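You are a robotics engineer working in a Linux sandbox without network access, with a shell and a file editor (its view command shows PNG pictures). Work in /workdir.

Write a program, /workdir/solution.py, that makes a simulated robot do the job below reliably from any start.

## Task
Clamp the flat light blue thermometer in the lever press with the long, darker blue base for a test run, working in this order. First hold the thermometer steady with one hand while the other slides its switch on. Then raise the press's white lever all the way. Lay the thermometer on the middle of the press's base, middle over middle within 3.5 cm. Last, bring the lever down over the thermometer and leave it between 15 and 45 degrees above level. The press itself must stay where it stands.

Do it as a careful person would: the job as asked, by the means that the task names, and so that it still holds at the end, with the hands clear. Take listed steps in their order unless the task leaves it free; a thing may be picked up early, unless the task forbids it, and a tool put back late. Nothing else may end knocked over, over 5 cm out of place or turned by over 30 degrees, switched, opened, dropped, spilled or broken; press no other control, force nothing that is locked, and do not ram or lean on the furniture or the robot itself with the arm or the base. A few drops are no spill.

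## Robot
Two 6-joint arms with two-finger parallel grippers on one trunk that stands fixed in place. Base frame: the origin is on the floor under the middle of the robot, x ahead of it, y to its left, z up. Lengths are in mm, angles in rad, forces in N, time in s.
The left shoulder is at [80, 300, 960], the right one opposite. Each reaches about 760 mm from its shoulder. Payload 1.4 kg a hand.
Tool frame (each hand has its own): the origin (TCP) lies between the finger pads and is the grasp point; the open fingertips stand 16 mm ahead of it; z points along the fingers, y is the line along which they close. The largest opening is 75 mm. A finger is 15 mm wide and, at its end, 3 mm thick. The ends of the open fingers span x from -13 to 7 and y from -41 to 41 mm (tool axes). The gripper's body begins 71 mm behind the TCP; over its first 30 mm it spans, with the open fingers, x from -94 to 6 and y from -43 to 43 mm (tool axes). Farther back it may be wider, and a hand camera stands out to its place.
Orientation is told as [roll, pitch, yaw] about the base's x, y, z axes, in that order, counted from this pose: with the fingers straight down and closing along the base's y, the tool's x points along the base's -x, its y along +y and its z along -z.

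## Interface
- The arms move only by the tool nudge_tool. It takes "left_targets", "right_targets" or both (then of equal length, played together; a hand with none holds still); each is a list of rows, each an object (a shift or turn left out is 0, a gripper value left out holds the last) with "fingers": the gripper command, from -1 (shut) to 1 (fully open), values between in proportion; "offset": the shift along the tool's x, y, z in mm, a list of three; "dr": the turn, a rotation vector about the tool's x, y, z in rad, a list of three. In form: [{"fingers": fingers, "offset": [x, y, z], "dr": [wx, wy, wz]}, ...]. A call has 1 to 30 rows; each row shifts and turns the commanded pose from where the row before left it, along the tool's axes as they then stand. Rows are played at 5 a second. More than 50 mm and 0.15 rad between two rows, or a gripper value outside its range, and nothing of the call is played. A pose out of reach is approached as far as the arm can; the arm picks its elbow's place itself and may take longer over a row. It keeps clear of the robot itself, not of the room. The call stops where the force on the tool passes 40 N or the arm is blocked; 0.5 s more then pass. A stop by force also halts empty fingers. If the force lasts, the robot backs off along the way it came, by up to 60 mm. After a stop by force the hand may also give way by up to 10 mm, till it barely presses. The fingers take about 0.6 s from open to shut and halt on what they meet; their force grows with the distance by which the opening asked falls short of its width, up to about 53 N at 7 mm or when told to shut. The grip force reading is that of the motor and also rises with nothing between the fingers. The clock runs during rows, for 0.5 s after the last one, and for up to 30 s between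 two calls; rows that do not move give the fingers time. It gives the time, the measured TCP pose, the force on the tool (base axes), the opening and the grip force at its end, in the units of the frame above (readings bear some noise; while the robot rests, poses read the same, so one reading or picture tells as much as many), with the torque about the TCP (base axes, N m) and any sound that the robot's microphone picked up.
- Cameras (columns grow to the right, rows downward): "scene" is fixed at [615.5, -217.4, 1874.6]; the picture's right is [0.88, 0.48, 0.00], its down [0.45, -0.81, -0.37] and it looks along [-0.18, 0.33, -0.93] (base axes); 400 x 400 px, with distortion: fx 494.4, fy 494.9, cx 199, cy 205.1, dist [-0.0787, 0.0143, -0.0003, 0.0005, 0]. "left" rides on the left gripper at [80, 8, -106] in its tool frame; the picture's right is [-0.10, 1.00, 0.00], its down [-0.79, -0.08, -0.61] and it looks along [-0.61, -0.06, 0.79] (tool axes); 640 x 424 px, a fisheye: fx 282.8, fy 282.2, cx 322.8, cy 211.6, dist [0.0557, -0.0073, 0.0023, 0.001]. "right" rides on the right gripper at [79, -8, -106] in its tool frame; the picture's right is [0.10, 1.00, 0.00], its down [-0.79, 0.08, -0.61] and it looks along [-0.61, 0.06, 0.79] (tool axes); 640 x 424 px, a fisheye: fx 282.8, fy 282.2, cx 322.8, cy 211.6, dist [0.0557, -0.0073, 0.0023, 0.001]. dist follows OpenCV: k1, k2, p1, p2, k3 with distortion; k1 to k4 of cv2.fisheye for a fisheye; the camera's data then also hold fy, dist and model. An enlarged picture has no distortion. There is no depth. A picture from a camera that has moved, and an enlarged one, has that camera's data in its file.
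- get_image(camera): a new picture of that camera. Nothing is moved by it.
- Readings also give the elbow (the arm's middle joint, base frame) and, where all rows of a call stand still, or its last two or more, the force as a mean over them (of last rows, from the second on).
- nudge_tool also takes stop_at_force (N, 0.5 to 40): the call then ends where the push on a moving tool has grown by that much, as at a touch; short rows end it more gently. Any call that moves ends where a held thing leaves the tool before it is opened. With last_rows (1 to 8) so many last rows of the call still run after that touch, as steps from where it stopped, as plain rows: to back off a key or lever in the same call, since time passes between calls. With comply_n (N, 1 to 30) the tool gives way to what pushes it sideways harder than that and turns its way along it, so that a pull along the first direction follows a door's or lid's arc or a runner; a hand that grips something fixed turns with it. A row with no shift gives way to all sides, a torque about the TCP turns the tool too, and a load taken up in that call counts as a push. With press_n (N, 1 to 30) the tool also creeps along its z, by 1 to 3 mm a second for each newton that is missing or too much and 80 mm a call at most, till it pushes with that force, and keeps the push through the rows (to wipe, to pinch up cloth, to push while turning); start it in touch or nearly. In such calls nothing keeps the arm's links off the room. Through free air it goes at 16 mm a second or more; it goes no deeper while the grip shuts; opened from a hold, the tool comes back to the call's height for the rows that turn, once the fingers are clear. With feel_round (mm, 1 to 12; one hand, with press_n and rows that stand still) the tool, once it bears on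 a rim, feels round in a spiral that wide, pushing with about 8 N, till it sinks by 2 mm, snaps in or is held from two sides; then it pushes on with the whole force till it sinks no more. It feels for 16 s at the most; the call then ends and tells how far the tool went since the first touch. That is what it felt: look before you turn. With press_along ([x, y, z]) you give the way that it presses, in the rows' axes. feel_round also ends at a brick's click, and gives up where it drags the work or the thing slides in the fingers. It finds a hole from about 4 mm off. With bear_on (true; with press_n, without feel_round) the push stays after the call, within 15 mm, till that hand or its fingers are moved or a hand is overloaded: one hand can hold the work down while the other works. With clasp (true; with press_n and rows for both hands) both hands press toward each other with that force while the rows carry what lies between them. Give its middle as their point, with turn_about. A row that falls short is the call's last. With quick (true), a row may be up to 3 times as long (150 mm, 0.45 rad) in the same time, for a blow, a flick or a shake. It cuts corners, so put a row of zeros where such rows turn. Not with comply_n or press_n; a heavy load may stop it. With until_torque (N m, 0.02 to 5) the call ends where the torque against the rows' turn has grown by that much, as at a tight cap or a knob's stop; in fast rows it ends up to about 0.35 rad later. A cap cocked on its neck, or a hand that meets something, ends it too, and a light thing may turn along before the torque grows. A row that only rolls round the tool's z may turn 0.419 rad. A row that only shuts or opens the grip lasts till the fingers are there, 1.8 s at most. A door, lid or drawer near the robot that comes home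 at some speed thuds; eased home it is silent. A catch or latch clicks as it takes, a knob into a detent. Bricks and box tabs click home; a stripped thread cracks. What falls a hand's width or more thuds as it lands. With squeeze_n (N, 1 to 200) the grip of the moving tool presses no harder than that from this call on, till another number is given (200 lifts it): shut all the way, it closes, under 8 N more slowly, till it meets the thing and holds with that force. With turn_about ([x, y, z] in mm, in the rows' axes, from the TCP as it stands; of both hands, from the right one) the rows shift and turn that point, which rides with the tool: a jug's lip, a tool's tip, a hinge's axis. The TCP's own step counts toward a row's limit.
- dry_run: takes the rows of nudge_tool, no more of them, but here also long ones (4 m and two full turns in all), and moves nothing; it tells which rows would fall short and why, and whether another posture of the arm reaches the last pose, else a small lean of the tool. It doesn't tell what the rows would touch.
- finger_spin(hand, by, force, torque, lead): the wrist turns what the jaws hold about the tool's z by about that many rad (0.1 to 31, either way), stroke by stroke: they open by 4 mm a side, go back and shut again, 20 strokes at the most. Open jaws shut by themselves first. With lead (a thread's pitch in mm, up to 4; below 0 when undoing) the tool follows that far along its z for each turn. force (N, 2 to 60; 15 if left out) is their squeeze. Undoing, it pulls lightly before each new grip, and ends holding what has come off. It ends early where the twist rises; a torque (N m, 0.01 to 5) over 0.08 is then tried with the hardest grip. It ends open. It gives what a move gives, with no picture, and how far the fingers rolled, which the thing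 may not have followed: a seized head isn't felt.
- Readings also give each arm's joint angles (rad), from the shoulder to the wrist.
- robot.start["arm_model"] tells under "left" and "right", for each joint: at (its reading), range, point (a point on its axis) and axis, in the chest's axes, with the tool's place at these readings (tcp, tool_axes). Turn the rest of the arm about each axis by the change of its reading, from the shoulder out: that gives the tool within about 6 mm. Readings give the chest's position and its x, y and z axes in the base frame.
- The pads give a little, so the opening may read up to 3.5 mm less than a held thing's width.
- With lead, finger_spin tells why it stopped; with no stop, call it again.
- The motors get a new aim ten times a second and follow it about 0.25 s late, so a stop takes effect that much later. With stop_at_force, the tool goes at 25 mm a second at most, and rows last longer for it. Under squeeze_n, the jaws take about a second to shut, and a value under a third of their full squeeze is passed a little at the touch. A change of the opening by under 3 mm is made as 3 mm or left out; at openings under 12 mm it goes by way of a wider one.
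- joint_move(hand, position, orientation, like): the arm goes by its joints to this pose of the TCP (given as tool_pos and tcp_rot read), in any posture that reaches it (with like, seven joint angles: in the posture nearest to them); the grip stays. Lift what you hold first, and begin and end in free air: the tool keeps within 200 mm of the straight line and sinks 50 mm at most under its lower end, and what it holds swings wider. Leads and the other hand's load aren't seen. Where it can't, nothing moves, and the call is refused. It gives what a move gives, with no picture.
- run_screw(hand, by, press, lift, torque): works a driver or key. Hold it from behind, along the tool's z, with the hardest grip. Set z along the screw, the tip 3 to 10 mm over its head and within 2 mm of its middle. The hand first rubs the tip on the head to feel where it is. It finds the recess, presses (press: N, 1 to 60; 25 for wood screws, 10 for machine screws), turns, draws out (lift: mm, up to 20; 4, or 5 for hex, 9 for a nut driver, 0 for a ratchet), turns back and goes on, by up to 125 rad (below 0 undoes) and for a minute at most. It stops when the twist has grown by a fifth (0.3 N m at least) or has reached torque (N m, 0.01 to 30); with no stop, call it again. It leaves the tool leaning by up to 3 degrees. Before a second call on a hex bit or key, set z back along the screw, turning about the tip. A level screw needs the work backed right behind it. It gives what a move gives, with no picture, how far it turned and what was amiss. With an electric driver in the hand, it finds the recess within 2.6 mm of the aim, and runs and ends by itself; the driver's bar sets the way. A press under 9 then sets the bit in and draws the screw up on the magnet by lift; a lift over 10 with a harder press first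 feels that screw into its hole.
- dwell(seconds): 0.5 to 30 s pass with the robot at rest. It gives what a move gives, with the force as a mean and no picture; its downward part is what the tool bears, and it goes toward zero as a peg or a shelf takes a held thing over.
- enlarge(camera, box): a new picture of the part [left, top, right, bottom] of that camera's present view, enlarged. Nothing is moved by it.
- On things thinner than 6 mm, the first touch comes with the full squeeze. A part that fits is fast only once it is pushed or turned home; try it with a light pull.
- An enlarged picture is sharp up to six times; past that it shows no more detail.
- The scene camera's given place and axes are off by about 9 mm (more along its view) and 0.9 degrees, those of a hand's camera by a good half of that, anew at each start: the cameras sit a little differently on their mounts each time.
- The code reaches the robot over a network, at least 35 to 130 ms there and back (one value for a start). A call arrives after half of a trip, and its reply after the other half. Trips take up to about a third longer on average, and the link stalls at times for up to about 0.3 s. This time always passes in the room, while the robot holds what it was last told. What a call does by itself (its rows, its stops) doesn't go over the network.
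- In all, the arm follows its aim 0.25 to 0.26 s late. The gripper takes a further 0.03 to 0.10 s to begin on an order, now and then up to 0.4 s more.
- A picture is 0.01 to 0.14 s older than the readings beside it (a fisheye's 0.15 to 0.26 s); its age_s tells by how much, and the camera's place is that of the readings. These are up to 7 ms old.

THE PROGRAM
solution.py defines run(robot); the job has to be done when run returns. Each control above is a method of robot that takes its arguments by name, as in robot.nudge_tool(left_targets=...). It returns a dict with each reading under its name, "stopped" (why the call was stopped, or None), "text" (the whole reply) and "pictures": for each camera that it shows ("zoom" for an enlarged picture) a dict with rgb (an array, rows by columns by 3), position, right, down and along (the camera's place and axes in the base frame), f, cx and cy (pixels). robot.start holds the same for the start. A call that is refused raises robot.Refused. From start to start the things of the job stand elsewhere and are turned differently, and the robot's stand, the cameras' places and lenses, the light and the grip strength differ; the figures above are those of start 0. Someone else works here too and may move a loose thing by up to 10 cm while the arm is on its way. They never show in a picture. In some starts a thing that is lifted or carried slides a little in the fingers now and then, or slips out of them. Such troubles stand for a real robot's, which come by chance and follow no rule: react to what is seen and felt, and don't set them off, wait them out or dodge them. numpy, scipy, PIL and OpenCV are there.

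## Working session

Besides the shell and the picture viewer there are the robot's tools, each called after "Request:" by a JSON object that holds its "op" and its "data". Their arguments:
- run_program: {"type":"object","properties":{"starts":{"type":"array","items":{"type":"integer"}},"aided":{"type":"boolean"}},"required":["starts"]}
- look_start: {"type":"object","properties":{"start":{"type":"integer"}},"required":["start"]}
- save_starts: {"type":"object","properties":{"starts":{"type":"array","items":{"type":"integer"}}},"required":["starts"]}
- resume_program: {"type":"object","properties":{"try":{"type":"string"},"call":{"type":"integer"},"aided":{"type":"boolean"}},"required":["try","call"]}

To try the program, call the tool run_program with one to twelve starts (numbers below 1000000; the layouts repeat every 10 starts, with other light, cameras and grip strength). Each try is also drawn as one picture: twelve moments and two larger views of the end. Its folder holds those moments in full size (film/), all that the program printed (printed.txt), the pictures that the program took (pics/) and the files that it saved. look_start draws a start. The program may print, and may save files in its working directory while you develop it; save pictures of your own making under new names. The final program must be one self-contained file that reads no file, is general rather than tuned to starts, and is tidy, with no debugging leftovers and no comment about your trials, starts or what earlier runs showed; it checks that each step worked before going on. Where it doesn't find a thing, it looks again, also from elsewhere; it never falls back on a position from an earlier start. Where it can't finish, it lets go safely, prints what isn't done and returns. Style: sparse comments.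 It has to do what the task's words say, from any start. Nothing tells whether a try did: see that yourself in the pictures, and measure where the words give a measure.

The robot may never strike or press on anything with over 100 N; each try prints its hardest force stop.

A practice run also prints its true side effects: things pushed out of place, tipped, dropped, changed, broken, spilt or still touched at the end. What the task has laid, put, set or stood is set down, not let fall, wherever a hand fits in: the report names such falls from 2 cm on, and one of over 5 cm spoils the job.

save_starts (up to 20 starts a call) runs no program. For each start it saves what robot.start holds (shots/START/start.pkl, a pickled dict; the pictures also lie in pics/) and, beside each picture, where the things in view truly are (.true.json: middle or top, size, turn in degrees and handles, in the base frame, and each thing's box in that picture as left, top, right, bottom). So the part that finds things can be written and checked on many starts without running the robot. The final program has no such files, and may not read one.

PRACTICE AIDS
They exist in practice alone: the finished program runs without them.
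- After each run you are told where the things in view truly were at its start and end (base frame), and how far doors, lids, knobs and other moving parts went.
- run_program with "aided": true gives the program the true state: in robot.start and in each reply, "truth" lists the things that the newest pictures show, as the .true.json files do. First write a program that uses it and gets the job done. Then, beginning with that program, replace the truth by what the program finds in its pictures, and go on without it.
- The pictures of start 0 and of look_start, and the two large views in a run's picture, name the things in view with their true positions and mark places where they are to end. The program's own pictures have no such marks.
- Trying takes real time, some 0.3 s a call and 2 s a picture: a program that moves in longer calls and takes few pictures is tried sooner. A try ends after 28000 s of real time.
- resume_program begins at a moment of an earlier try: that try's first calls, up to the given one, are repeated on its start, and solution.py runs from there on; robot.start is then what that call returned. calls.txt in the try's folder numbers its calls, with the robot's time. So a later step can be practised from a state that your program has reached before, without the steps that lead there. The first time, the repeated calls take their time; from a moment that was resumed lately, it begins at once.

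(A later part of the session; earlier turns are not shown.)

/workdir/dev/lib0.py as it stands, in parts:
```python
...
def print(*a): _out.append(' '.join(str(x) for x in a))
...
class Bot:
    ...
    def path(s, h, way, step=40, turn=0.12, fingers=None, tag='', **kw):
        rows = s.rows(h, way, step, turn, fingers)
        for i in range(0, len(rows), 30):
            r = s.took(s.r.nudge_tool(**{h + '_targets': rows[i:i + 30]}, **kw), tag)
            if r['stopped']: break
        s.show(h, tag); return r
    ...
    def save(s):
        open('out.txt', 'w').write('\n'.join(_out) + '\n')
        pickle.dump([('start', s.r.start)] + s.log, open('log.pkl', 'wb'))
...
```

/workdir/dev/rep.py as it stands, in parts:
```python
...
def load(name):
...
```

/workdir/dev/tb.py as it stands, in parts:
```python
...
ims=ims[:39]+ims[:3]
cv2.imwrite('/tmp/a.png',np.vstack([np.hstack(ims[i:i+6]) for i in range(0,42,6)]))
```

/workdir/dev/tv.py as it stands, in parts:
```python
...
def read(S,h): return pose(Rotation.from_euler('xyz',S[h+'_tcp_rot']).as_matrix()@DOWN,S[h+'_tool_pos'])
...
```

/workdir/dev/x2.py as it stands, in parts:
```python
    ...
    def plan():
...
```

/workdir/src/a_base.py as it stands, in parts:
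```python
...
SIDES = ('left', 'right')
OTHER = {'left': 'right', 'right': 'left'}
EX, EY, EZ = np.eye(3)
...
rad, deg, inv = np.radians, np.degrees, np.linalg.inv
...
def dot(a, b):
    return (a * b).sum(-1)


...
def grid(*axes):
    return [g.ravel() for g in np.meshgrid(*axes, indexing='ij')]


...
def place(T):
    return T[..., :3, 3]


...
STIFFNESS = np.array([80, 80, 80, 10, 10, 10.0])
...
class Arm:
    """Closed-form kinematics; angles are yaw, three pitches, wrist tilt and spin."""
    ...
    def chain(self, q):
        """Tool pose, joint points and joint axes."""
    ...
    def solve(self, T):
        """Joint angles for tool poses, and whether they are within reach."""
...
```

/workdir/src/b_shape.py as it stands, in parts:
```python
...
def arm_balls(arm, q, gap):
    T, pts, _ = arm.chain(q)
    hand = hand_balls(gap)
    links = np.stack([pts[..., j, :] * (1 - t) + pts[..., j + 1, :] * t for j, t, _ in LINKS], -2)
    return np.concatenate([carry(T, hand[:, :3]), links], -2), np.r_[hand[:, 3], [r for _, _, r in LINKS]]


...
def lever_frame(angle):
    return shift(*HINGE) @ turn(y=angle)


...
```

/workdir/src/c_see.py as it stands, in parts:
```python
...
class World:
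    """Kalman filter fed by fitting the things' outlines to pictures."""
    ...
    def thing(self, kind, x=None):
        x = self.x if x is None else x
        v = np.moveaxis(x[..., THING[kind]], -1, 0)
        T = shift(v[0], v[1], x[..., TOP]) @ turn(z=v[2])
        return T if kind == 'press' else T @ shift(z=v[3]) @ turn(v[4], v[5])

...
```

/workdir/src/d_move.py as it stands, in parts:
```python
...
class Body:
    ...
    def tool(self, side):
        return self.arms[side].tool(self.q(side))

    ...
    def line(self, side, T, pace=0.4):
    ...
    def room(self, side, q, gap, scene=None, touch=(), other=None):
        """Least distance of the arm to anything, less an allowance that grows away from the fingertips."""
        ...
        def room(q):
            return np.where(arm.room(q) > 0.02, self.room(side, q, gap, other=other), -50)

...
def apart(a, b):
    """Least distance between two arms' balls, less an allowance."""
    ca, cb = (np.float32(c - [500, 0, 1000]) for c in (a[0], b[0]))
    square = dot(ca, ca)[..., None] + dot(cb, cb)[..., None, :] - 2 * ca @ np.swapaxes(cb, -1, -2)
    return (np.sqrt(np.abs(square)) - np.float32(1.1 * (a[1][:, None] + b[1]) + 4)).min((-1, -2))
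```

```bash
cd /workdir && cat > dev/r2.py <<'EOF'
import sys,pickle,glob
exec(''.join(open(f).read() for f in sorted(glob.glob('/workdir/src/[a-f]_*.py'))))
np.set_printoptions(precision=1,suppress=True,linewidth=220)
for n in sys.argv[1:]:
    REC,start=pickle.load(open(f'/tmp/rec{n}.pkl','rb')); arms={s:Arm(start,s) for s in SIDES}; w=World(arms,880)
    for k,e in enumerate(REC):
        if e['kind']=='plan': plan=e['plan']
        if e['kind'] in('line','settle') and not e['ok'] and e['caller']=='approach':
            s=e['side']; w.x=e['x']; P=inv(w.thing('press')); arm=arms[s]
            print(n,e['i'],e['kind'],s,'holder' if plan[0]==s else 'lifter','goal',place(P@e['T']),'q',deg(arm.solve(e['T'])[0]),'room',deg(arm.room(arm.solve(e['T'])[0])).round(1))
            j=k-1
            while REC[j]['kind']!='line0': j-=1
            for f in REC[j:k]:
                if f['kind']=='send':
                    print('     miss(press)',place(P@arm.tool(f['q'][s]))-place(P@e['T']),'lag',deg(f['aim'][s]-f['read'][s]),'F',f['ft'][s][:3])
EOF
python dev/r2.py 200 201 202 203 205 207 208
```

```text
200 193 settle right lifter goal [-22.4   0.3 171.1] q [ 28.9  55.9  64.  -60.4 -44.9 -20.9] room 13.8
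     miss(press) [-0.7 -2.7  4.7] lag [ 0.2  1.1 -1.1  0.3  0.1 -0.2] F [-2.7 -2.4  1.5]
     miss(press) [ 1.   0.3 -3.3] lag [ 0.3  0.7 -0.6 -0.   0.1 -0.4] F [-8.  -4.1  1.9]
     miss(press) [ 2.3 -1.3 -2.9] lag [ 0.2 -0.8  0.4  0.   0.1 -0.6] F [ 1.4  0.8 -0.4]
     miss(press) [ 0.8 -0.2 -3.2] lag [ 0.3 -1.1  0.5  0.2 -0.  -0.6] F [ 5.8  1.6 -2.2]
     miss(press) [ 0.5 -1.2  4.7] lag [ 0.1 -0.7  0.   0.1  0.   0. ] F [ 4.8  1.6 -2.3]
200 254 settle left lifter goal [-31.5   2.  163.2] q [ -3.9  32.1  98.1 -61.1  63.   19.8] room 13.1
     miss(press) [-1.3 33.5 -8.4] lag [-3.5  0.1 -1.9  1.3 -0.3  0.7] F [-5.6  7.  -1. ]
     miss(press) [ 1.1 32.8 -9.1] lag [-3.7 -0.1 -1.9  0.5 -0.5  0.2] F [-6.5  9.1 -2.9]
     miss(press) [ 1.2 32.8 -6.6] lag [-3.7 -0.6 -1.9  0.3 -0.4  0.2] F [-0.3  8.7 -4.4]
     miss(press) [ 0.4 32.4 -7.8] lag [-3.7 -0.7 -2.   0.7 -0.1  0.3] F [-3.6  8.6 -3.9]
     miss(press) [ 0.4 32.3 -7.9] lag [-3.7 -0.9 -1.9  1.1 -0.5  0.4] F [-5.6  8.4 -2.8]
201 105 settle right holder goal [-33.3 -22.1  32.7] q [ 54.7  69.8  20.4  42.2  24.  -94.7] room 23.3
     miss(press) [-2.7 -1.7  6.8] lag [-0.4  1.5 -1.5  1.2 -0.5 -0.3] F [-7.1 -9.2  0.7]
     miss(press) [-3.   1.   6.9] lag [-0.5  1.7 -0.9  1.4 -0.3 -0. ] F [-2.  -0.4  2. ]
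     miss(press) [-2.2  3.2  6.6] lag [-0.6  0.3  2.4  0.4 -0.3  0.2] F [-6.5 -8.3  1.6]
     miss(press) [-1.3  3.3  5.8] lag [-0.5 -0.1  0.4  1.7 -0.6  0.1] F [-4.9 -4.8  0.4]
     miss(press) [-2.2  1.5  5.9] lag [-0.2  0.7 -0.3  1.7 -0.9  0.4] F [ -7.3 -10.6   0.1]
201 114 line right holder goal [-46.5 -23.6  33.5] q [ 40.9  77.3   0.   58.4  -9.1 105.8] room 11.8
     miss(press) [ 15.3 -11.4  17.8] lag [ 0.1  3.9 -6.6  3.6 -0.4 -0.1] F [ 0.3 -0.7  0.5]
201 349 settle right lifter goal [-10.6   0.3 180.6] q [ 47.7  73.1  24.  -28.2   8.5 -41. ] room 35.7
     miss(press) [-3.1 -1.8  2.6] lag [-0.3  1.2 -1.4  1.  -0.2 -0. ] F [-12.5 -13.2   2.2]
     miss(press) [ 0.6 -0.4 -2.1] lag [-0.3  1.5 -1.6  1.  -0.2  0. ] F [-3.5 -3.1  1. ]
     miss(press) [-1.1  0.2 -4.8] lag [-0.1  1.1 -1.2  0.8 -0.2  0. ] F [-7.4 -9.   0.4]
     miss(press) [-0.4  0.2 -4. ] lag [-0.1 -0.5 -1.4  0.4  0.2 -0.1] F [-1.9 -2.1 -1.6]
     miss(press) [-2.2  0.1 -4.4] lag [-0.1 -0.  -1.5  0.8  0.5 -0.1] F [-7.2 -8.4  0.3]
201 398 settle left holder goal [-83.2 -14.1  29.2] q [ 12.4  45.8  58.7  56.8  49.5 -23.9] room 38.5
     miss(press) [-1.2  0.3  6.6] lag [-0.3  1.  -0.2 -0.3 -0.6 -0.6] F [-6.1 -1.6  1.2]
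     miss(press) [-0.4 -0.3  4.8] lag [-0.4  1.6 -0.6  0.  -0.9 -0.3] F [-8.4 -2.5  0.8]
     miss(press) [ 0.6 -0.3  5. ] lag [-0.4  1.8 -0.8  0.3 -0.9  0.4] F [-3.1 -0.2  2.1]
     miss(press) [-0.2  0.7  4.9] lag [-0.1  1.7 -0.8  0.3 -1.   0.2] F [-7.5 -3.5  3. ]
     miss(press) [0.5 0.1 4.6] lag [-0.2  1.6  0.1 -0.  -1.1 -0.4] F [-1.6  0.4  4.9]
201 454 settle right lifter goal [-15.7   0.3 176.8] q [ 40.9  68.2  16.8   2.1 -22.8 -35.8] room 28.6
     miss(press) [ 1.5 -1.   7.2] lag [ 0.3  0.9 -0.3  0.5  0.6 -0.3] F [-5.9 -5.5  0. ]
     miss(press) [-0.5 -0.8 -3.4] lag [ 0.2  1.5 -1.6  1.3  0.5 -0.2] F [6.7 4.9 0.7]
     miss(press) [-0.  -0.4 -4.9] lag [-0.   1.5 -1.8  1.  -0.   0.1] F [-11.1  -9.5  -0.4]
     miss(press) [ 0.  -0.3 -4.9] lag [ 0.   1.4 -1.7  0.9 -0.   0.1] F [-6.9 -5.7 -0.1]
     miss(press) [ 0.2  0.6 -6.1] lag [-0.   1.  -1.1  0.9 -0.1 -0.4] F [-10.6  -9.   -0.5]
202 198 settle right lifter goal [-33.2   3.3 162.5] q [ 34.   44.2  51.9   8.6 -42.9  35. ] room 45.1
     miss(press) [ 0.9 -0.  -1.6] lag [ 0.2 -0.4  1.1 -1.3  1.  -0.2] F [-7.6 -5.9 -2.1]
     miss(press) [-2.  -0.8 -4.9] lag [ 0.2 -1.1  1.2 -1.   0.7 -0.6] F [8.  5.4 0.8]
     miss(press) [-1.4 -0.3 -8.4] lag [ 0.4 -1.8  1.1 -1.4  0.7 -0.5] F [ 0.8 -0.2  1.3]
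     miss(press) [ 0.8 -0.6 -7.4] lag [ 0.3 -1.9  1.1 -1.4  0.5 -0.2] F [ 3.5  0.8 -0.5]
     miss(press) [ 0.4  0.2 -7.2] lag [ 0.  -1.8  1.  -1.4  0.1 -0.6] F [-0.8 -0.4 -2.3]
203 146 settle right lifter goal [ 27.2  -2.  201.8] q [ 22.7  35.5  62.4  -1.8 -45.5 -22. ] room 42.5
     miss(press) [-3.6 -9.8  1.6] lag [ 1.1  1.4 -1.1 -0.9  1.4 -0.1] F [-11.   -8.2  -2.6]
     miss(press) [-1.5 -7.3  0.2] lag [ 1.4  1.5 -0.9 -1.6  2.1 -0.4] F [-8.1 -7.7  0.3]
     miss(press) [-1.4 -7.3  0.2] lag [ 1.3  1.5 -0.1 -1.6  2.  -0.4] F [-11.7  -8.8  -0.9]
     miss(press) [-1.4 -7.3  0.3] lag [ 1.4  1.5 -0.1 -1.5  2.  -0.1] F [-8.2 -7.4  0.8]
     miss(press) [-1.4 -7.3  0.3] lag [ 1.4  1.5 -0.1 -1.5  2.  -0.1] F [-7.4 -8.3  0.9]
203 175 settle right lifter goal [ 27.8  -0.9 201.6] q [ 20.2  38.8  73.5 -38.  -49.7  -5.8] room 36.2
     miss(press) [-4.2 -6.2 -0.3] lag [ 0.9  1.1 -1.  -0.5  2.  -0.2] F [-7.4 -7.1  1.3]
     miss(press) [-2.9 -4.9 -0.8] lag [ 1.2  1.3 -1.1 -0.5  2.5 -0.5] F [-9.7 -7.   0.7]
     miss(press) [-2.2 -4.3 -1.3] lag [ 1.2  1.2 -0.8  0.2  2.7 -0.7] F [-10.1  -8.2   0.4]
     miss(press) [-2.4 -4.3 -1.1] lag [ 1.2 -0.   0.   0.4  2.7 -0.8] F [ 0.1 -4.3 -1. ]
     miss(press) [-2.3 -4.4 -1.1] lag [ 1.2 -0.  -0.1  0.7  2.6 -0.8] F [-0.8 -4.8 -0.2]
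205 91 settle right holder goal [-53.9  27.1  26.2] q [ 54.7  82.4   0.   60.1  59.2 -41.8] room 11.8
     miss(press) [-1.9  1.5  2.5] lag [-0.1  5.3 -9.9  5.6 -0.4  0.4] F [-4.2 -7.3  1.1]
     miss(press) [-1.6  2.6 -2.8] lag [-0.1  4.5 -8.   4.1 -0.5  0.1] F [ 0.9 -0.2  0.5]
     miss(press) [-1.4  2.2 -3.4] lag [ -0.1   5.3 -10.1   6.1  -0.9   0.2] F [2.9 4.2 1. ]
     miss(press) [-0.6  2.8 -4.2] lag [ -0.2   5.8 -11.3   7.1  -1.1   0.7] F [-0.1  0.6  2.3]
     miss(press) [-3.2  2.7 -3.8] lag [ -0.2   5.4 -10.    5.5  -0.9   0.3] F [-3.4 -3.9  1.2]
207 282 settle right holder goal [25.2 -9.8 29.6] q [ 24.9  48.7  56.5  24.8 -36.7  33.4] room 51.3
     miss(press) [ 1.4 -2.9 15.2] lag [ 0.4  1.9 -0.4  0.2  0.4  0.6] F [-7.5 -3.9 -1.1]
     miss(press) [ 0.4 -0.6  7.6] lag [ 0.4  2.  -0.1  0.4  0.4  0.5] F [ 0.1 -0.7  2.3]
     miss(press) [ 0.4 -1.9  6.7] lag [ 0.2  2.  -0.5  0.4  0.  -0. ] F [-1.2 -1.1  0.5]
     miss(press) [ 0.4 -1.5  6.7] lag [ 0.3  2.  -0.7  0.2  0.1  0.3] F [-2.3 -1.   0.9]
     miss(press) [ 0.2 -0.7  6.3] lag [ 0.4  1.9 -1.   0.5  0.1  0.5] F [-5.1 -2.6  0.5]
207 307 settle right lifter goal [ 50.7  -0.9 208.3] q [ 23.   43.3  57.4 -23.1 -60.9   0.4] room 27.1
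     miss(press) [-6.1 -1.8 14.9] lag [ 0.3  2.4 -1.6  1.1  0.1  0. ] F [-10.8  -5.2  -1.7]
     miss(press) [-1.4 -0.3  7.7] lag [ 0.3  1.9 -0.7  0.7 -0.1  0.1] F [ 1.8  0.7 -1.9]
     miss(press) [-1.  -1.5  6.2] lag [ 0.1  1.9  0.1  0.  -0.   0.4] F [6.5 2.4 0.4]
     miss(press) [-1.3 -0.6  5.3] lag [ 0.2  1.8 -0.6  0.5 -0.   0.9] F [-3.6 -2.2 -0.1]
     miss(press) [-1.6 -1.7  5.4] lag [ 0.2  1.8 -0.8  0.8  0.   0.3] F [-6.4 -2.7 -0.5]
207 357 settle right holder goal [ 26.3 -15.7  30.9] q [ 25.1  49.8  49.5  37.  -31.6  31.2] room 56.4
     miss(press) [ 1.  -2.8 14. ] lag [ 0.4  1.8 -0.4  0.1  0.4  0.6] F [ 0.1 -0.6 -0.1]
     miss(press) [ 1.7 -0.9 11.3] lag [ 0.5  2.3 -0.5  0.3  0.3  0.4] F [-2.7 -1.3  0.5]
     miss(press) [ 1.6 -1.7 10.1] lag [ 0.2  2.2 -0.1  0.6 -0.1 -0. ] F [1.3 0.  1.8]
     miss(press) [ 1.  -0.9  8.9] lag [ 0.2  2.2 -0.5  0.9 -0.1  0.5] F [-4.5 -1.7  0.1]
     miss(press) [-0.1 -2.5  7.1] lag [ 0.2  2.  -0.7  0.6  0.   0.5] F [2.3 0.9 0.5]
207 371 settle right holder goal [-83.2 -14.1  29.2] q [ 53.5  27.7  91.1  20.   34.9 -56.9] room 53.1
     miss(press) [-0.9 -2.8  8.7] lag [-0.1  1.8 -1.4  1.2 -0.8  0.6] F [-4.6 -6.6  0.4]
     miss(press) [ 0.9 -1.   4.5] lag [ 0.   1.7 -1.1  1.3 -1.1  1. ] F [-1.8 -3.2  1.9]
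     miss(press) [ 0.9 -0.8  4.8] lag [-0.   1.7 -1.   1.3 -1.1  1. ] F [-2.  -3.8  0.9]
     miss(press) [ 1.  -0.7  4.8] lag [-0.   1.6 -1.   1.3 -1.1  1. ] F [-2.  -2.7  0.9]
     miss(press) [ 1.  -0.7  4.8] lag [-0.   1.6 -1.   1.3 -1.1  1. ] F [-2.5 -1.9  0. ]
208 126 line right holder goal [-83.6  -2.6  32.7] q [ 20.7  77.5   0.   80.8 -48.5  53.1] room 11.7
     miss(press) [-10.3  -7.1  10.1] lag [ 0.3 -0.8  2.8 -2.3  0.4  0.6] F [-4.3 -1.6  1.8]
```

```bash
cd /workdir && cat > dev/r3.py <<'EOF'
import sys,pickle,glob
exec(''.join(open(f).read() for f in sorted(glob.glob('/workdir/src/[a-f]_*.py'))))
np.set_printoptions(precision=2,suppress=True,linewidth=220)
import matplotlib; matplotlib.use('Agg'); import matplotlib.pyplot as plt
D=[]
for n in [200,201,202,203,204,205,207,208,209]:
    REC,start=pickle.load(open(f'/tmp/rec{n}.pkl','rb')); arms={s:Arm(start,s) for s in SIDES}
    S=[e for e in REC if e['kind']=='send']
    for a,b in zip(S,S[1:]):
        if b['caller']=='follow' and b['ok']:
            s=b['sides'][0]; q=b['read'][s]; T,pts,axes=arms[s].chain(q)
            if T[2,3]<930 or b['gap'][s]<44 and b['gap'][s]>5: continue
            # rough gravity torque
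            cs=[(pts[1]+pts[2])/2,(pts[2]+pts[3])/2,pts[4],(pts[4]+T[:3,3])/2]; ms=[1.3,1.0,.4,.7]; first=[1,2,3,5]
            tg=np.array([sum(m*dot(np.cross(axes[j],c-pts[j]),-9.81*EZ)/1000 for c,m,f in zip(cs,ms,first) if j<=f) for j in range(6)])
            D.append(np.r_[n,s=='left',deg(b['aim'][s]-q),deg(q-a['read'][s]),tg])
D=np.array(D); np.save('/tmp/fr.npy',D); print(len(D))
fig,ax=plt.subplots(2,3,figsize=(15,9))
for j in range(6):
    m=np.abs(D[:,8+j])>1
    ax.flat[j].scatter(D[m,14+j] if j else D[m,0]+.4*D[m,1],D[m,2+j],c=np.where(D[m,8+j]>0,'r','b'),s=8); ax.flat[j].grid(); ax.flat[j].set_ylim(-3,3)
plt.tight_layout(); plt.savefig('/tmp/a.png',dpi=80)
EOF
python dev/r3.py
```

```text
Traceback (most recent call last):
  File "/workdir/dev/r3.py", line 4, in <module>
    import matplotlib; matplotlib.use('Agg'); import matplotlib.pyplot as plt
    ^^^^^^^^^^^^^^^^^
ModuleNotFoundError: No module named 'matplotlib'
```

```bash
cd /workdir && cat > dev/plot.py <<'EOF'
import cv2, numpy as np
def panel(series, title='', xl=None, yl=None, size=(480,340), lines=False):
    im=np.full((size[1],size[0],3),255,np.uint8); X=np.concatenate([s[0] for s in series]); Y=np.concatenate([s[1] for s in series])
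    xl=xl or (X.min()-1e-3,X.max()+1e-3); yl=yl or (Y.min()-1e-3,Y.max()+1e-3)
    px=lambda x,y:(int(35+(x-xl[0])/(xl[1]-xl[0])*(size[0]-45)),int(size[1]-20-(y-yl[0])/(yl[1]-yl[0])*(size[1]-40)))
    for lim,k in((xl,0),(yl,1)):
        st=10**np.floor(np.log10((lim[1]-lim[0])/3)); st*=1 if (lim[1]-lim[0])/st<9 else 2 if (lim[1]-lim[0])/st<18 else 5
        for t in np.arange(np.ceil(lim[0]/st)*st,lim[1],st):
            a,b=(px(t,yl[0]),px(t,yl[1])) if k==0 else (px(xl[0],t),px(xl[1],t)); cv2.line(im,a,b,(215,215,215))
            cv2.putText(im,f'{round(t,3):g}',(a[0]-8,a[1]+14) if k==0 else (2,a[1]+4),0,.38,(0,0,0))
    for x,y,c in series:
        P=[px(a,b) for a,b in zip(x,y)]
        for p in P: cv2.circle(im,p,2,c,-1)
        if lines:
            for a,b in zip(P,P[1:]): cv2.line(im,a,b,c)
    cv2.putText(im,title,(40,14),0,.5,(0,0,0)); return im
def save(ps,n=3,f='/tmp/a.png'):
    ps=list(ps)
    while len(ps)%n: ps.append(ps[0]*0+255)
    cv2.imwrite(f,np.vstack([np.hstack(ps[i:i+n]) for i in range(0,len(ps),n)]))
COL=[(0,0,255),(255,0,0),(0,160,0),(0,140,255),(200,0,200),(160,160,0),(0,0,0),(120,120,120),(0,80,140),(255,140,140)]*3
EOF
sed -i '/matplotlib/d; /^fig,ax/,$d' dev/r3.py && cat >> dev/r3.py <<'EOF'
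sys.path.insert(0,'/workdir/dev'); from plot import *
ps=[]
for j in range(6):
    ps.append(panel([((D[m,14+j] if j else D[m,0]+.4*D[m,1]),D[m,2+j],c) for m,c in((D[:,8+j]>1,COL[0]),(D[:,8+j]<-1,COL[1]))],f'joint {j}',yl=(-3,3)))
save(ps)
EOF
python dev/r3.py
```

```text
615
```

View /tmp/a.png

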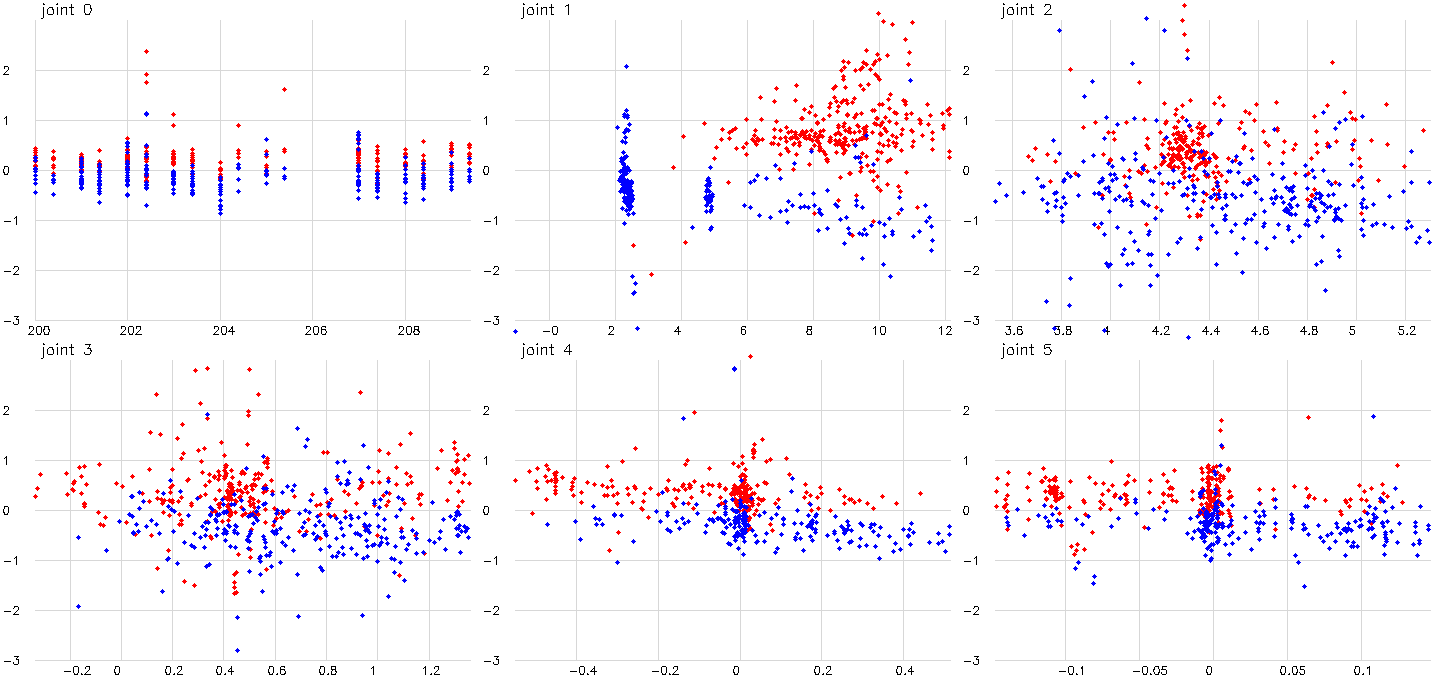

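```bash
cd /workdir && cat > dev/r4.py <<'EOF'
import sys,pickle,glob
exec(''.join(open(f).read() for f in sorted(glob.glob('/workdir/src/[a-f]_*.py'))))
np.set_printoptions(precision=2,suppress=True,linewidth=220)
sys.path.insert(0,'/workdir/dev'); from plot import *
def lagft(arm,q,ft):
    T,pts,axes=arm.chain(q); return -(dot(np.cross(axes,place(T)-pts),ft[:3])/1000+axes@ft[3:])/STIFFNESS
n=sys.argv[1]; s=sys.argv[2]
REC,start=pickle.load(open(f'/tmp/rec{n}.pkl','rb')); arms={k:Arm(start,k) for k in SIDES}
S=[e for e in REC if e['kind']=='send']
A=deg(np.array([e['aim'][s]-e['read'][s] for e in S])); B=deg(np.array([lagft(arms[s],e['read'][s],e['ft'][s]) for e in S])); I=np.array([e['i'] for e in S])
ps=[panel([(I,A[:,j],COL[0]),(I,B[:,j],COL[1]),(I,A[:,j]-B[:,j],COL[2])],f'joint {j}: aim red, ft blue, diff green',yl=(-3,3),size=(720,300)) for j in range(6)]
save(ps,2)
EOF
python dev/r4.py 207 right
```

```text
(no output)
```

View /tmp/a.png

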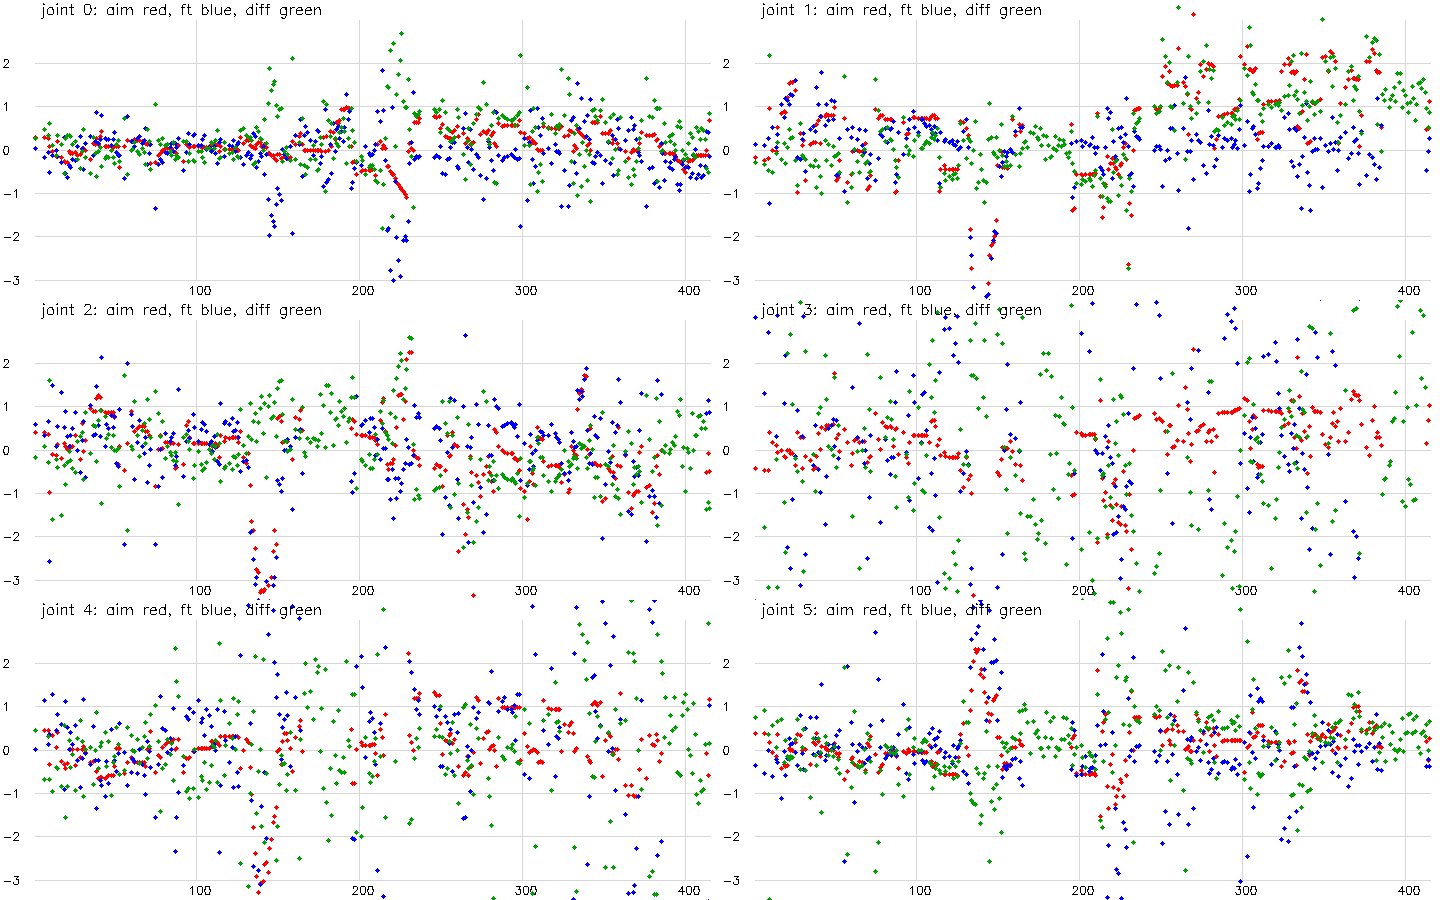

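```bash
cd /workdir && cat > dev/r5.py <<'EOF'
import sys,pickle,glob
exec(''.join(open(f).read() for f in sorted(glob.glob('/workdir/src/[a-f]_*.py'))))
np.set_printoptions(precision=1,suppress=True,linewidth=220)
def wrench(arm,q,lag,at):
    T,pts,axes=arm.chain(q); J=np.hstack([np.cross(axes,at-pts)/1000,axes]); return np.linalg.solve(J,STIFFNESS*lag)
n=sys.argv[1]; which=[int(k) for k in sys.argv[2].split(',')]; every=int(sys.argv[3]) if len(sys.argv)>3 else 1
REC,start=pickle.load(open(f'/tmp/rec{n}.pkl','rb')); arms={k:Arm(start,k) for k in SIDES}
k=-1;c=0
for e in REC:
    if e['kind']=='plan': k+=1; c=0; plan=e['plan']
    if e['kind']=='step' and k in which:
        s=e['lifter']; h=OTHER[s]; P=e['press']; L=P@lever_frame(e['angle']); at=place(arms[s].tool(e['q'][s]))
        W=wrench(arms[s],e['q'][s],e['aim'][s]-e['read'][s],at); F=W[:3]@L[:3,:3]; M=W[3:]@L[:3,:3]
        Wh=wrench(arms[h],e['q'][h],e['aim'][h]-e['read'][h],place(arms[h].tool(e['q'][h])))
        if c==0: print(n,'stroke',k,'lifter',s,'q',deg(e['q'][s]),'holder q',deg(e['q'][h]),'G',place(e['G']),'gap',e['gap'][s])
        sp=apart(arm_balls(arms[s],e['q'][s],e['gap'][s]),arm_balls(arms[h],e['q'][h],0))
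        if c%every==0: print(f"{e['i']} a{deg(e['angle']):5.1f} e{e['effort']:4.1f} hinge {F[2]+M[1]/.167:5.1f} F{F} M{M} hold{Wh[:3]@P[:3,:3]} astray{e['astray'][:2]} drift{e['drift']} apart {sp:.0f}")
        c+=1
EOF
python dev/r5.py 202 0,2,4,6 2; python dev/r5.py 200 0,2 2
```

```text
202 stroke 0 lifter right q [ 48.8  51.4  47.8  36.6  18.1 -86.9] holder q [  1.8  41.9  68.6  52.   50.4 -21.4] G [-172.5    1.6   -0.3] gap 23.0
83 a  0.0 e 2.0 hinge   5.0 F[ 1.  -5.8  4.7] M[ 1.4  0.1 -0.7] hold[ -0.2   0.4 -32.2] astray[1.6 1.1] drift[ 0.3 -1.   0. ] apart 28
85 a -0.5 e 6.0 hinge   9.0 F[ 1.4 -8.1  9.3] M[ 1.9 -0.  -1. ] hold[  0.3   0.6 -32.1] astray[1.7 2.2] drift[ 0.1 -1.4  0. ] apart 29
87 a -0.8 e10.0 hinge  12.1 F[ 1.1 -6.  12.8] M[ 1.4 -0.1 -0.7] hold[ -1.8  -3.5 -31.6] astray[1.2 1.7] drift[ 0.1 -0.5  0.1] apart 29
89 a -1.3 e14.0 hinge  15.2 F[ 0.9 -5.9 16.9] M[ 1.4 -0.3 -0.6] hold[ -1.2  -1.7 -31.9] astray[1.1 1.6] drift[-0.2  0.3  0.2] apart 28
91 a -1.4 e17.0 hinge  17.5 F[ 0.6 -3.2 19.2] M[ 0.7 -0.3 -0.2] hold[ -0.6  -0.2 -32.1] astray[0.3 2.1] drift[-0.1  0.1  0.3] apart 28
202 stroke 2 lifter left q [-25.6  45.8  39.2  74.5  -7.8  23.1] holder q [ 56.2  50.   57.1  30.1  30.6 -86.3] G [-162.2    1.4   -1.1] gap 23.2
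153 a  0.3 e12.0 hinge  19.0 F[ 4.2  1.  12.6] M[-0.2  1.1 -0.3] hold[ -2.6   8.  -21.8] astray[ 2.2 -0.4] drift[0.5 0.1 0.3] apart 2
155 a  0.5 e16.0 hinge  28.4 F[ 9.1  2.7 14.4] M[-0.8  2.3 -0.6] hold[ -1.5   4.8 -21.2] astray[ 3.4 -0.4] drift[-0.   0.1  0.1] apart 3
157 a  3.8 e20.0 hinge  41.8 F[18.   5.6 12.8] M[-1.9  4.8 -1.3] hold[ -1.5   4.  -21.1] astray[2.9 0.2] drift[-0.6  0.2  0.3] apart 8
159 a 14.9 e16.0 hinge  48.5 F[24.3  8.2 10.7] M[-2.4  6.3 -1.5] hold[ -2.6   8.1 -21.5] astray[ 2.  -1.1] drift[-1.1 -0.3  0.3] apart 20
161 a 19.9 e15.7 hinge  45.2 F[20.4  7.5 14.7] M[-1.9  5.1 -1.1] hold[ -3.    4.6 -20.8] astray[ 1.6 -1.2] drift[-0.8 -0.6  0.5] apart 22
163 a 26.5 e16.7 hinge  44.6 F[18.4  7.4 16.5] M[-1.8  4.7 -1.1] hold[ -4.    3.7 -20.8] astray[ 1.1 -1.9] drift[-0.1 -0.2  0.4] apart 25
165 a 34.1 e16.1 hinge  43.9 F[17.2  7.4 17.1] M[-1.7  4.5 -1.1] hold[ -7.2   5.9 -21. ] astray[ 0.1 -1.7] drift[ 1.9 -0.6  0.1] apart 30
167 a 41.6 e15.7 hinge  39.9 F[14.1  6.6 17.7] M[-1.4  3.7 -0.9] hold[ -8.    5.6 -21. ] astray[-1.4 -1.6] drift[ 2.2 -0.6  0.2] apart 34
202 stroke 4 lifter right q [ 33.3  47.8  66.9 -36.6 -43.5  48.9] holder q [  1.1  39.   75.   46.7  48.6 -48.2] G [-163.9    0.8   -1.8] gap 19.6
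225 a 43.1 e10.7 hinge  22.0 F[ 0.1  5.6 15.3] M[ 1.6  1.1 -0.2] hold[ -3.7  -1.2 -32. ] astray[ 1.5 -1.2] drift[-0.6  1.1  0.2] apart 51
227 a 42.9 e14.7 hinge  22.9 F[ 0.6  5.6 18.3] M[ 1.2  0.8 -0.4] hold[ -0.3   5.1 -33.2] astray[ 1.7 -0.6] drift[-0.6  0.3  0.5] apart 51
229 a 42.8 e18.7 hinge  27.3 F[ 1.   9.1 22.4] M[ 1.5  0.8 -0.7] hold[ -7.5  -0.6 -32.7] astray[ 2.5 -2. ] drift[1.9 1.1 0.5] apart 49
231 a 43.7 e21.0 hinge  33.4 F[ 0.6 12.  25.6] M[ 2.1  1.3 -0.8] hold[ -9.1   0.  -33.1] astray[ 2.7 -1.9] drift[3.3 0.5 0.7] apart 50
233 a 43.8 e21.0 hinge  32.9 F[ 0.5 11.7 25.4] M[ 2.   1.2 -0.7] hold[ -9.9  -0.3 -33.1] astray[ 2.5 -2.1] drift[3.2 0.7 0.8] apart 50
202 stroke 6 lifter right q [ 32.9  53.8  36.7  10.6 -58.7  29.1] holder q [  1.6  35.9  80.3  41.4  46.9 -55.2] G [-163.8    2.    -2. ] gap 18.8
297 a 47.1 e16.5 hinge  16.8 F[10.9 26.7 20.3] M[ 1.3 -0.6 -5.4] hold[ -5.2   1.5 -33.3] astray[ 0.5 -1.9] drift[2.8 1.1 0.3] apart 53
299 a 48.8 e20.5 hinge  17.3 F[13.6 35.6 24. ] M[ 1.8 -1.1 -7.1] hold[ -9.9  -0.2 -33.1] astray[ 0.5 -1.9] drift[3.3 0.1 0.4] apart 55
200 stroke 0 lifter left q [-34.7  29.5 117.4 -44.8 -41.9  71.4] holder q [ 26.   76.7  12.6  39.7 -50.4  57.5] G [-169.2    3.8   -0.4] gap 16.1
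135 a -0.1 e 2.0 hinge  22.3 F[-0.3 -0.8 10.4] M[-1.7  2.   0.3] hold[-66.1 -62.7 -30.2] astray[-0.8  1. ] drift[ 0.2 -0.   0.3] apart 8
137 a -0.5 e 6.0 hinge  20.2 F[ 0.  -0.4 12.3] M[-1.2  1.3  0.1] hold[-36.5 -35.2 -25.5] astray[-3.2  1.5] drift[ 2.  -0.7  0.1] apart 9
139 a -0.3 e10.0 hinge  14.7 F[ 1.2  0.1 12.5] M[-0.6  0.4  0.1] hold[ 20.3  18.3 -17.2] astray[-4.2  1.5] drift[ 2.1 -1.   0.2] apart 10
141 a  1.0 e14.0 hinge  24.7 F[-0.6 -0.7 18.6] M[-1.3  1.   0. ] hold[-10.7 -11.4 -23. ] astray[-3.7  4.5] drift[ 1.9 -0.3  6. ] apart 10
143 a  4.9 e13.8 hinge  39.0 F[ 1.5 -1.9 23.4] M[-2.6  2.6  0.6] hold[-42.9 -41.  -28.4] astray[-4.6  5.4] drift[ 2.  -1.4  5.7] apart 11
145 a  9.5 e15.0 hinge  33.6 F[ 2.5 -2.9 22.1] M[-2.   1.9  0.9] hold[-69.3 -65.4 -32.4] astray[-2.1  4.1] drift[-1.4  0.1  5.4] apart 5
147 a 15.0 e15.7 hinge  31.9 F[-3.  -0.3 22.6] M[-2.1  1.6 -0.3] hold[-42.3 -36.1 -28. ] astray[-0.   4.9] drift[ 0.1 -2.   6. ] apart 4
149 a 20.7 e17.1 hinge  36.5 F[ 1.4 -2.  24.5] M[-2.3  2.   0.6] hold[ -3.1   2.5 -20.6] astray[0.9 4.2] drift[ 0.5 -1.8  5.5] apart 10
151 a 28.4 e17.2 hinge  47.6 F[ 7.4 -5.6 28.5] M[-2.9  3.2  2.1] hold[-19.  -11.7 -23.8] astray[2.2 5.2] drift[ 0.1 -2.5  6.5] apart 23
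153 a 36.3 e16.6 hinge  65.7 F[ 8.2 -6.8 36.2] M[-4.3  4.9  2.4] hold[ 34.2  38.8 -15.2] astray[4.1 3.6] drift[-0.3 -2.5  5.7] apart 40
155 a 44.8 e15.5 hinge  91.3 F[ 7.2 -8.7 47.6] M[-6.2  7.3  2.7] hold[ 27.6  33.2 -16.1] astray[6.  3.2] drift[ 0.3 -2.8  5.7] apart 55
200 stroke 2 lifter right q [ 35.6  48.5  76.8 -56.  -19.8 -33.4] holder q [ -3.2  53.4  46.   69.8  51.3 -13.3] G [-162.2   -2.4    2.1] gap 19.9
222 a 45.5 e 9.6 hinge  18.6 F[-1.3  3.2 14.1] M[-0.4  0.8 -0.5] hold[  7.5   3.6 -28.3] astray[ 7.1 -2.4] drift[-0.3  0.   0.3] apart 61
224 a 45.4 e13.6 hinge  21.6 F[-1.   3.  17.5] M[-0.2  0.7 -0.4] hold[ 12.7   5.8 -27.3] astray[ 8.7 -3.1] drift[-0.9  0.5  0.7] apart 61
226 a 45.2 e17.6 hinge  24.5 F[-1.7  1.7 20.4] M[-0.2  0.7 -0.4] hold[ -3.    1.  -29.9] astray[10.8 -2.6] drift[-0.1 -0.   0.8] apart 59
```

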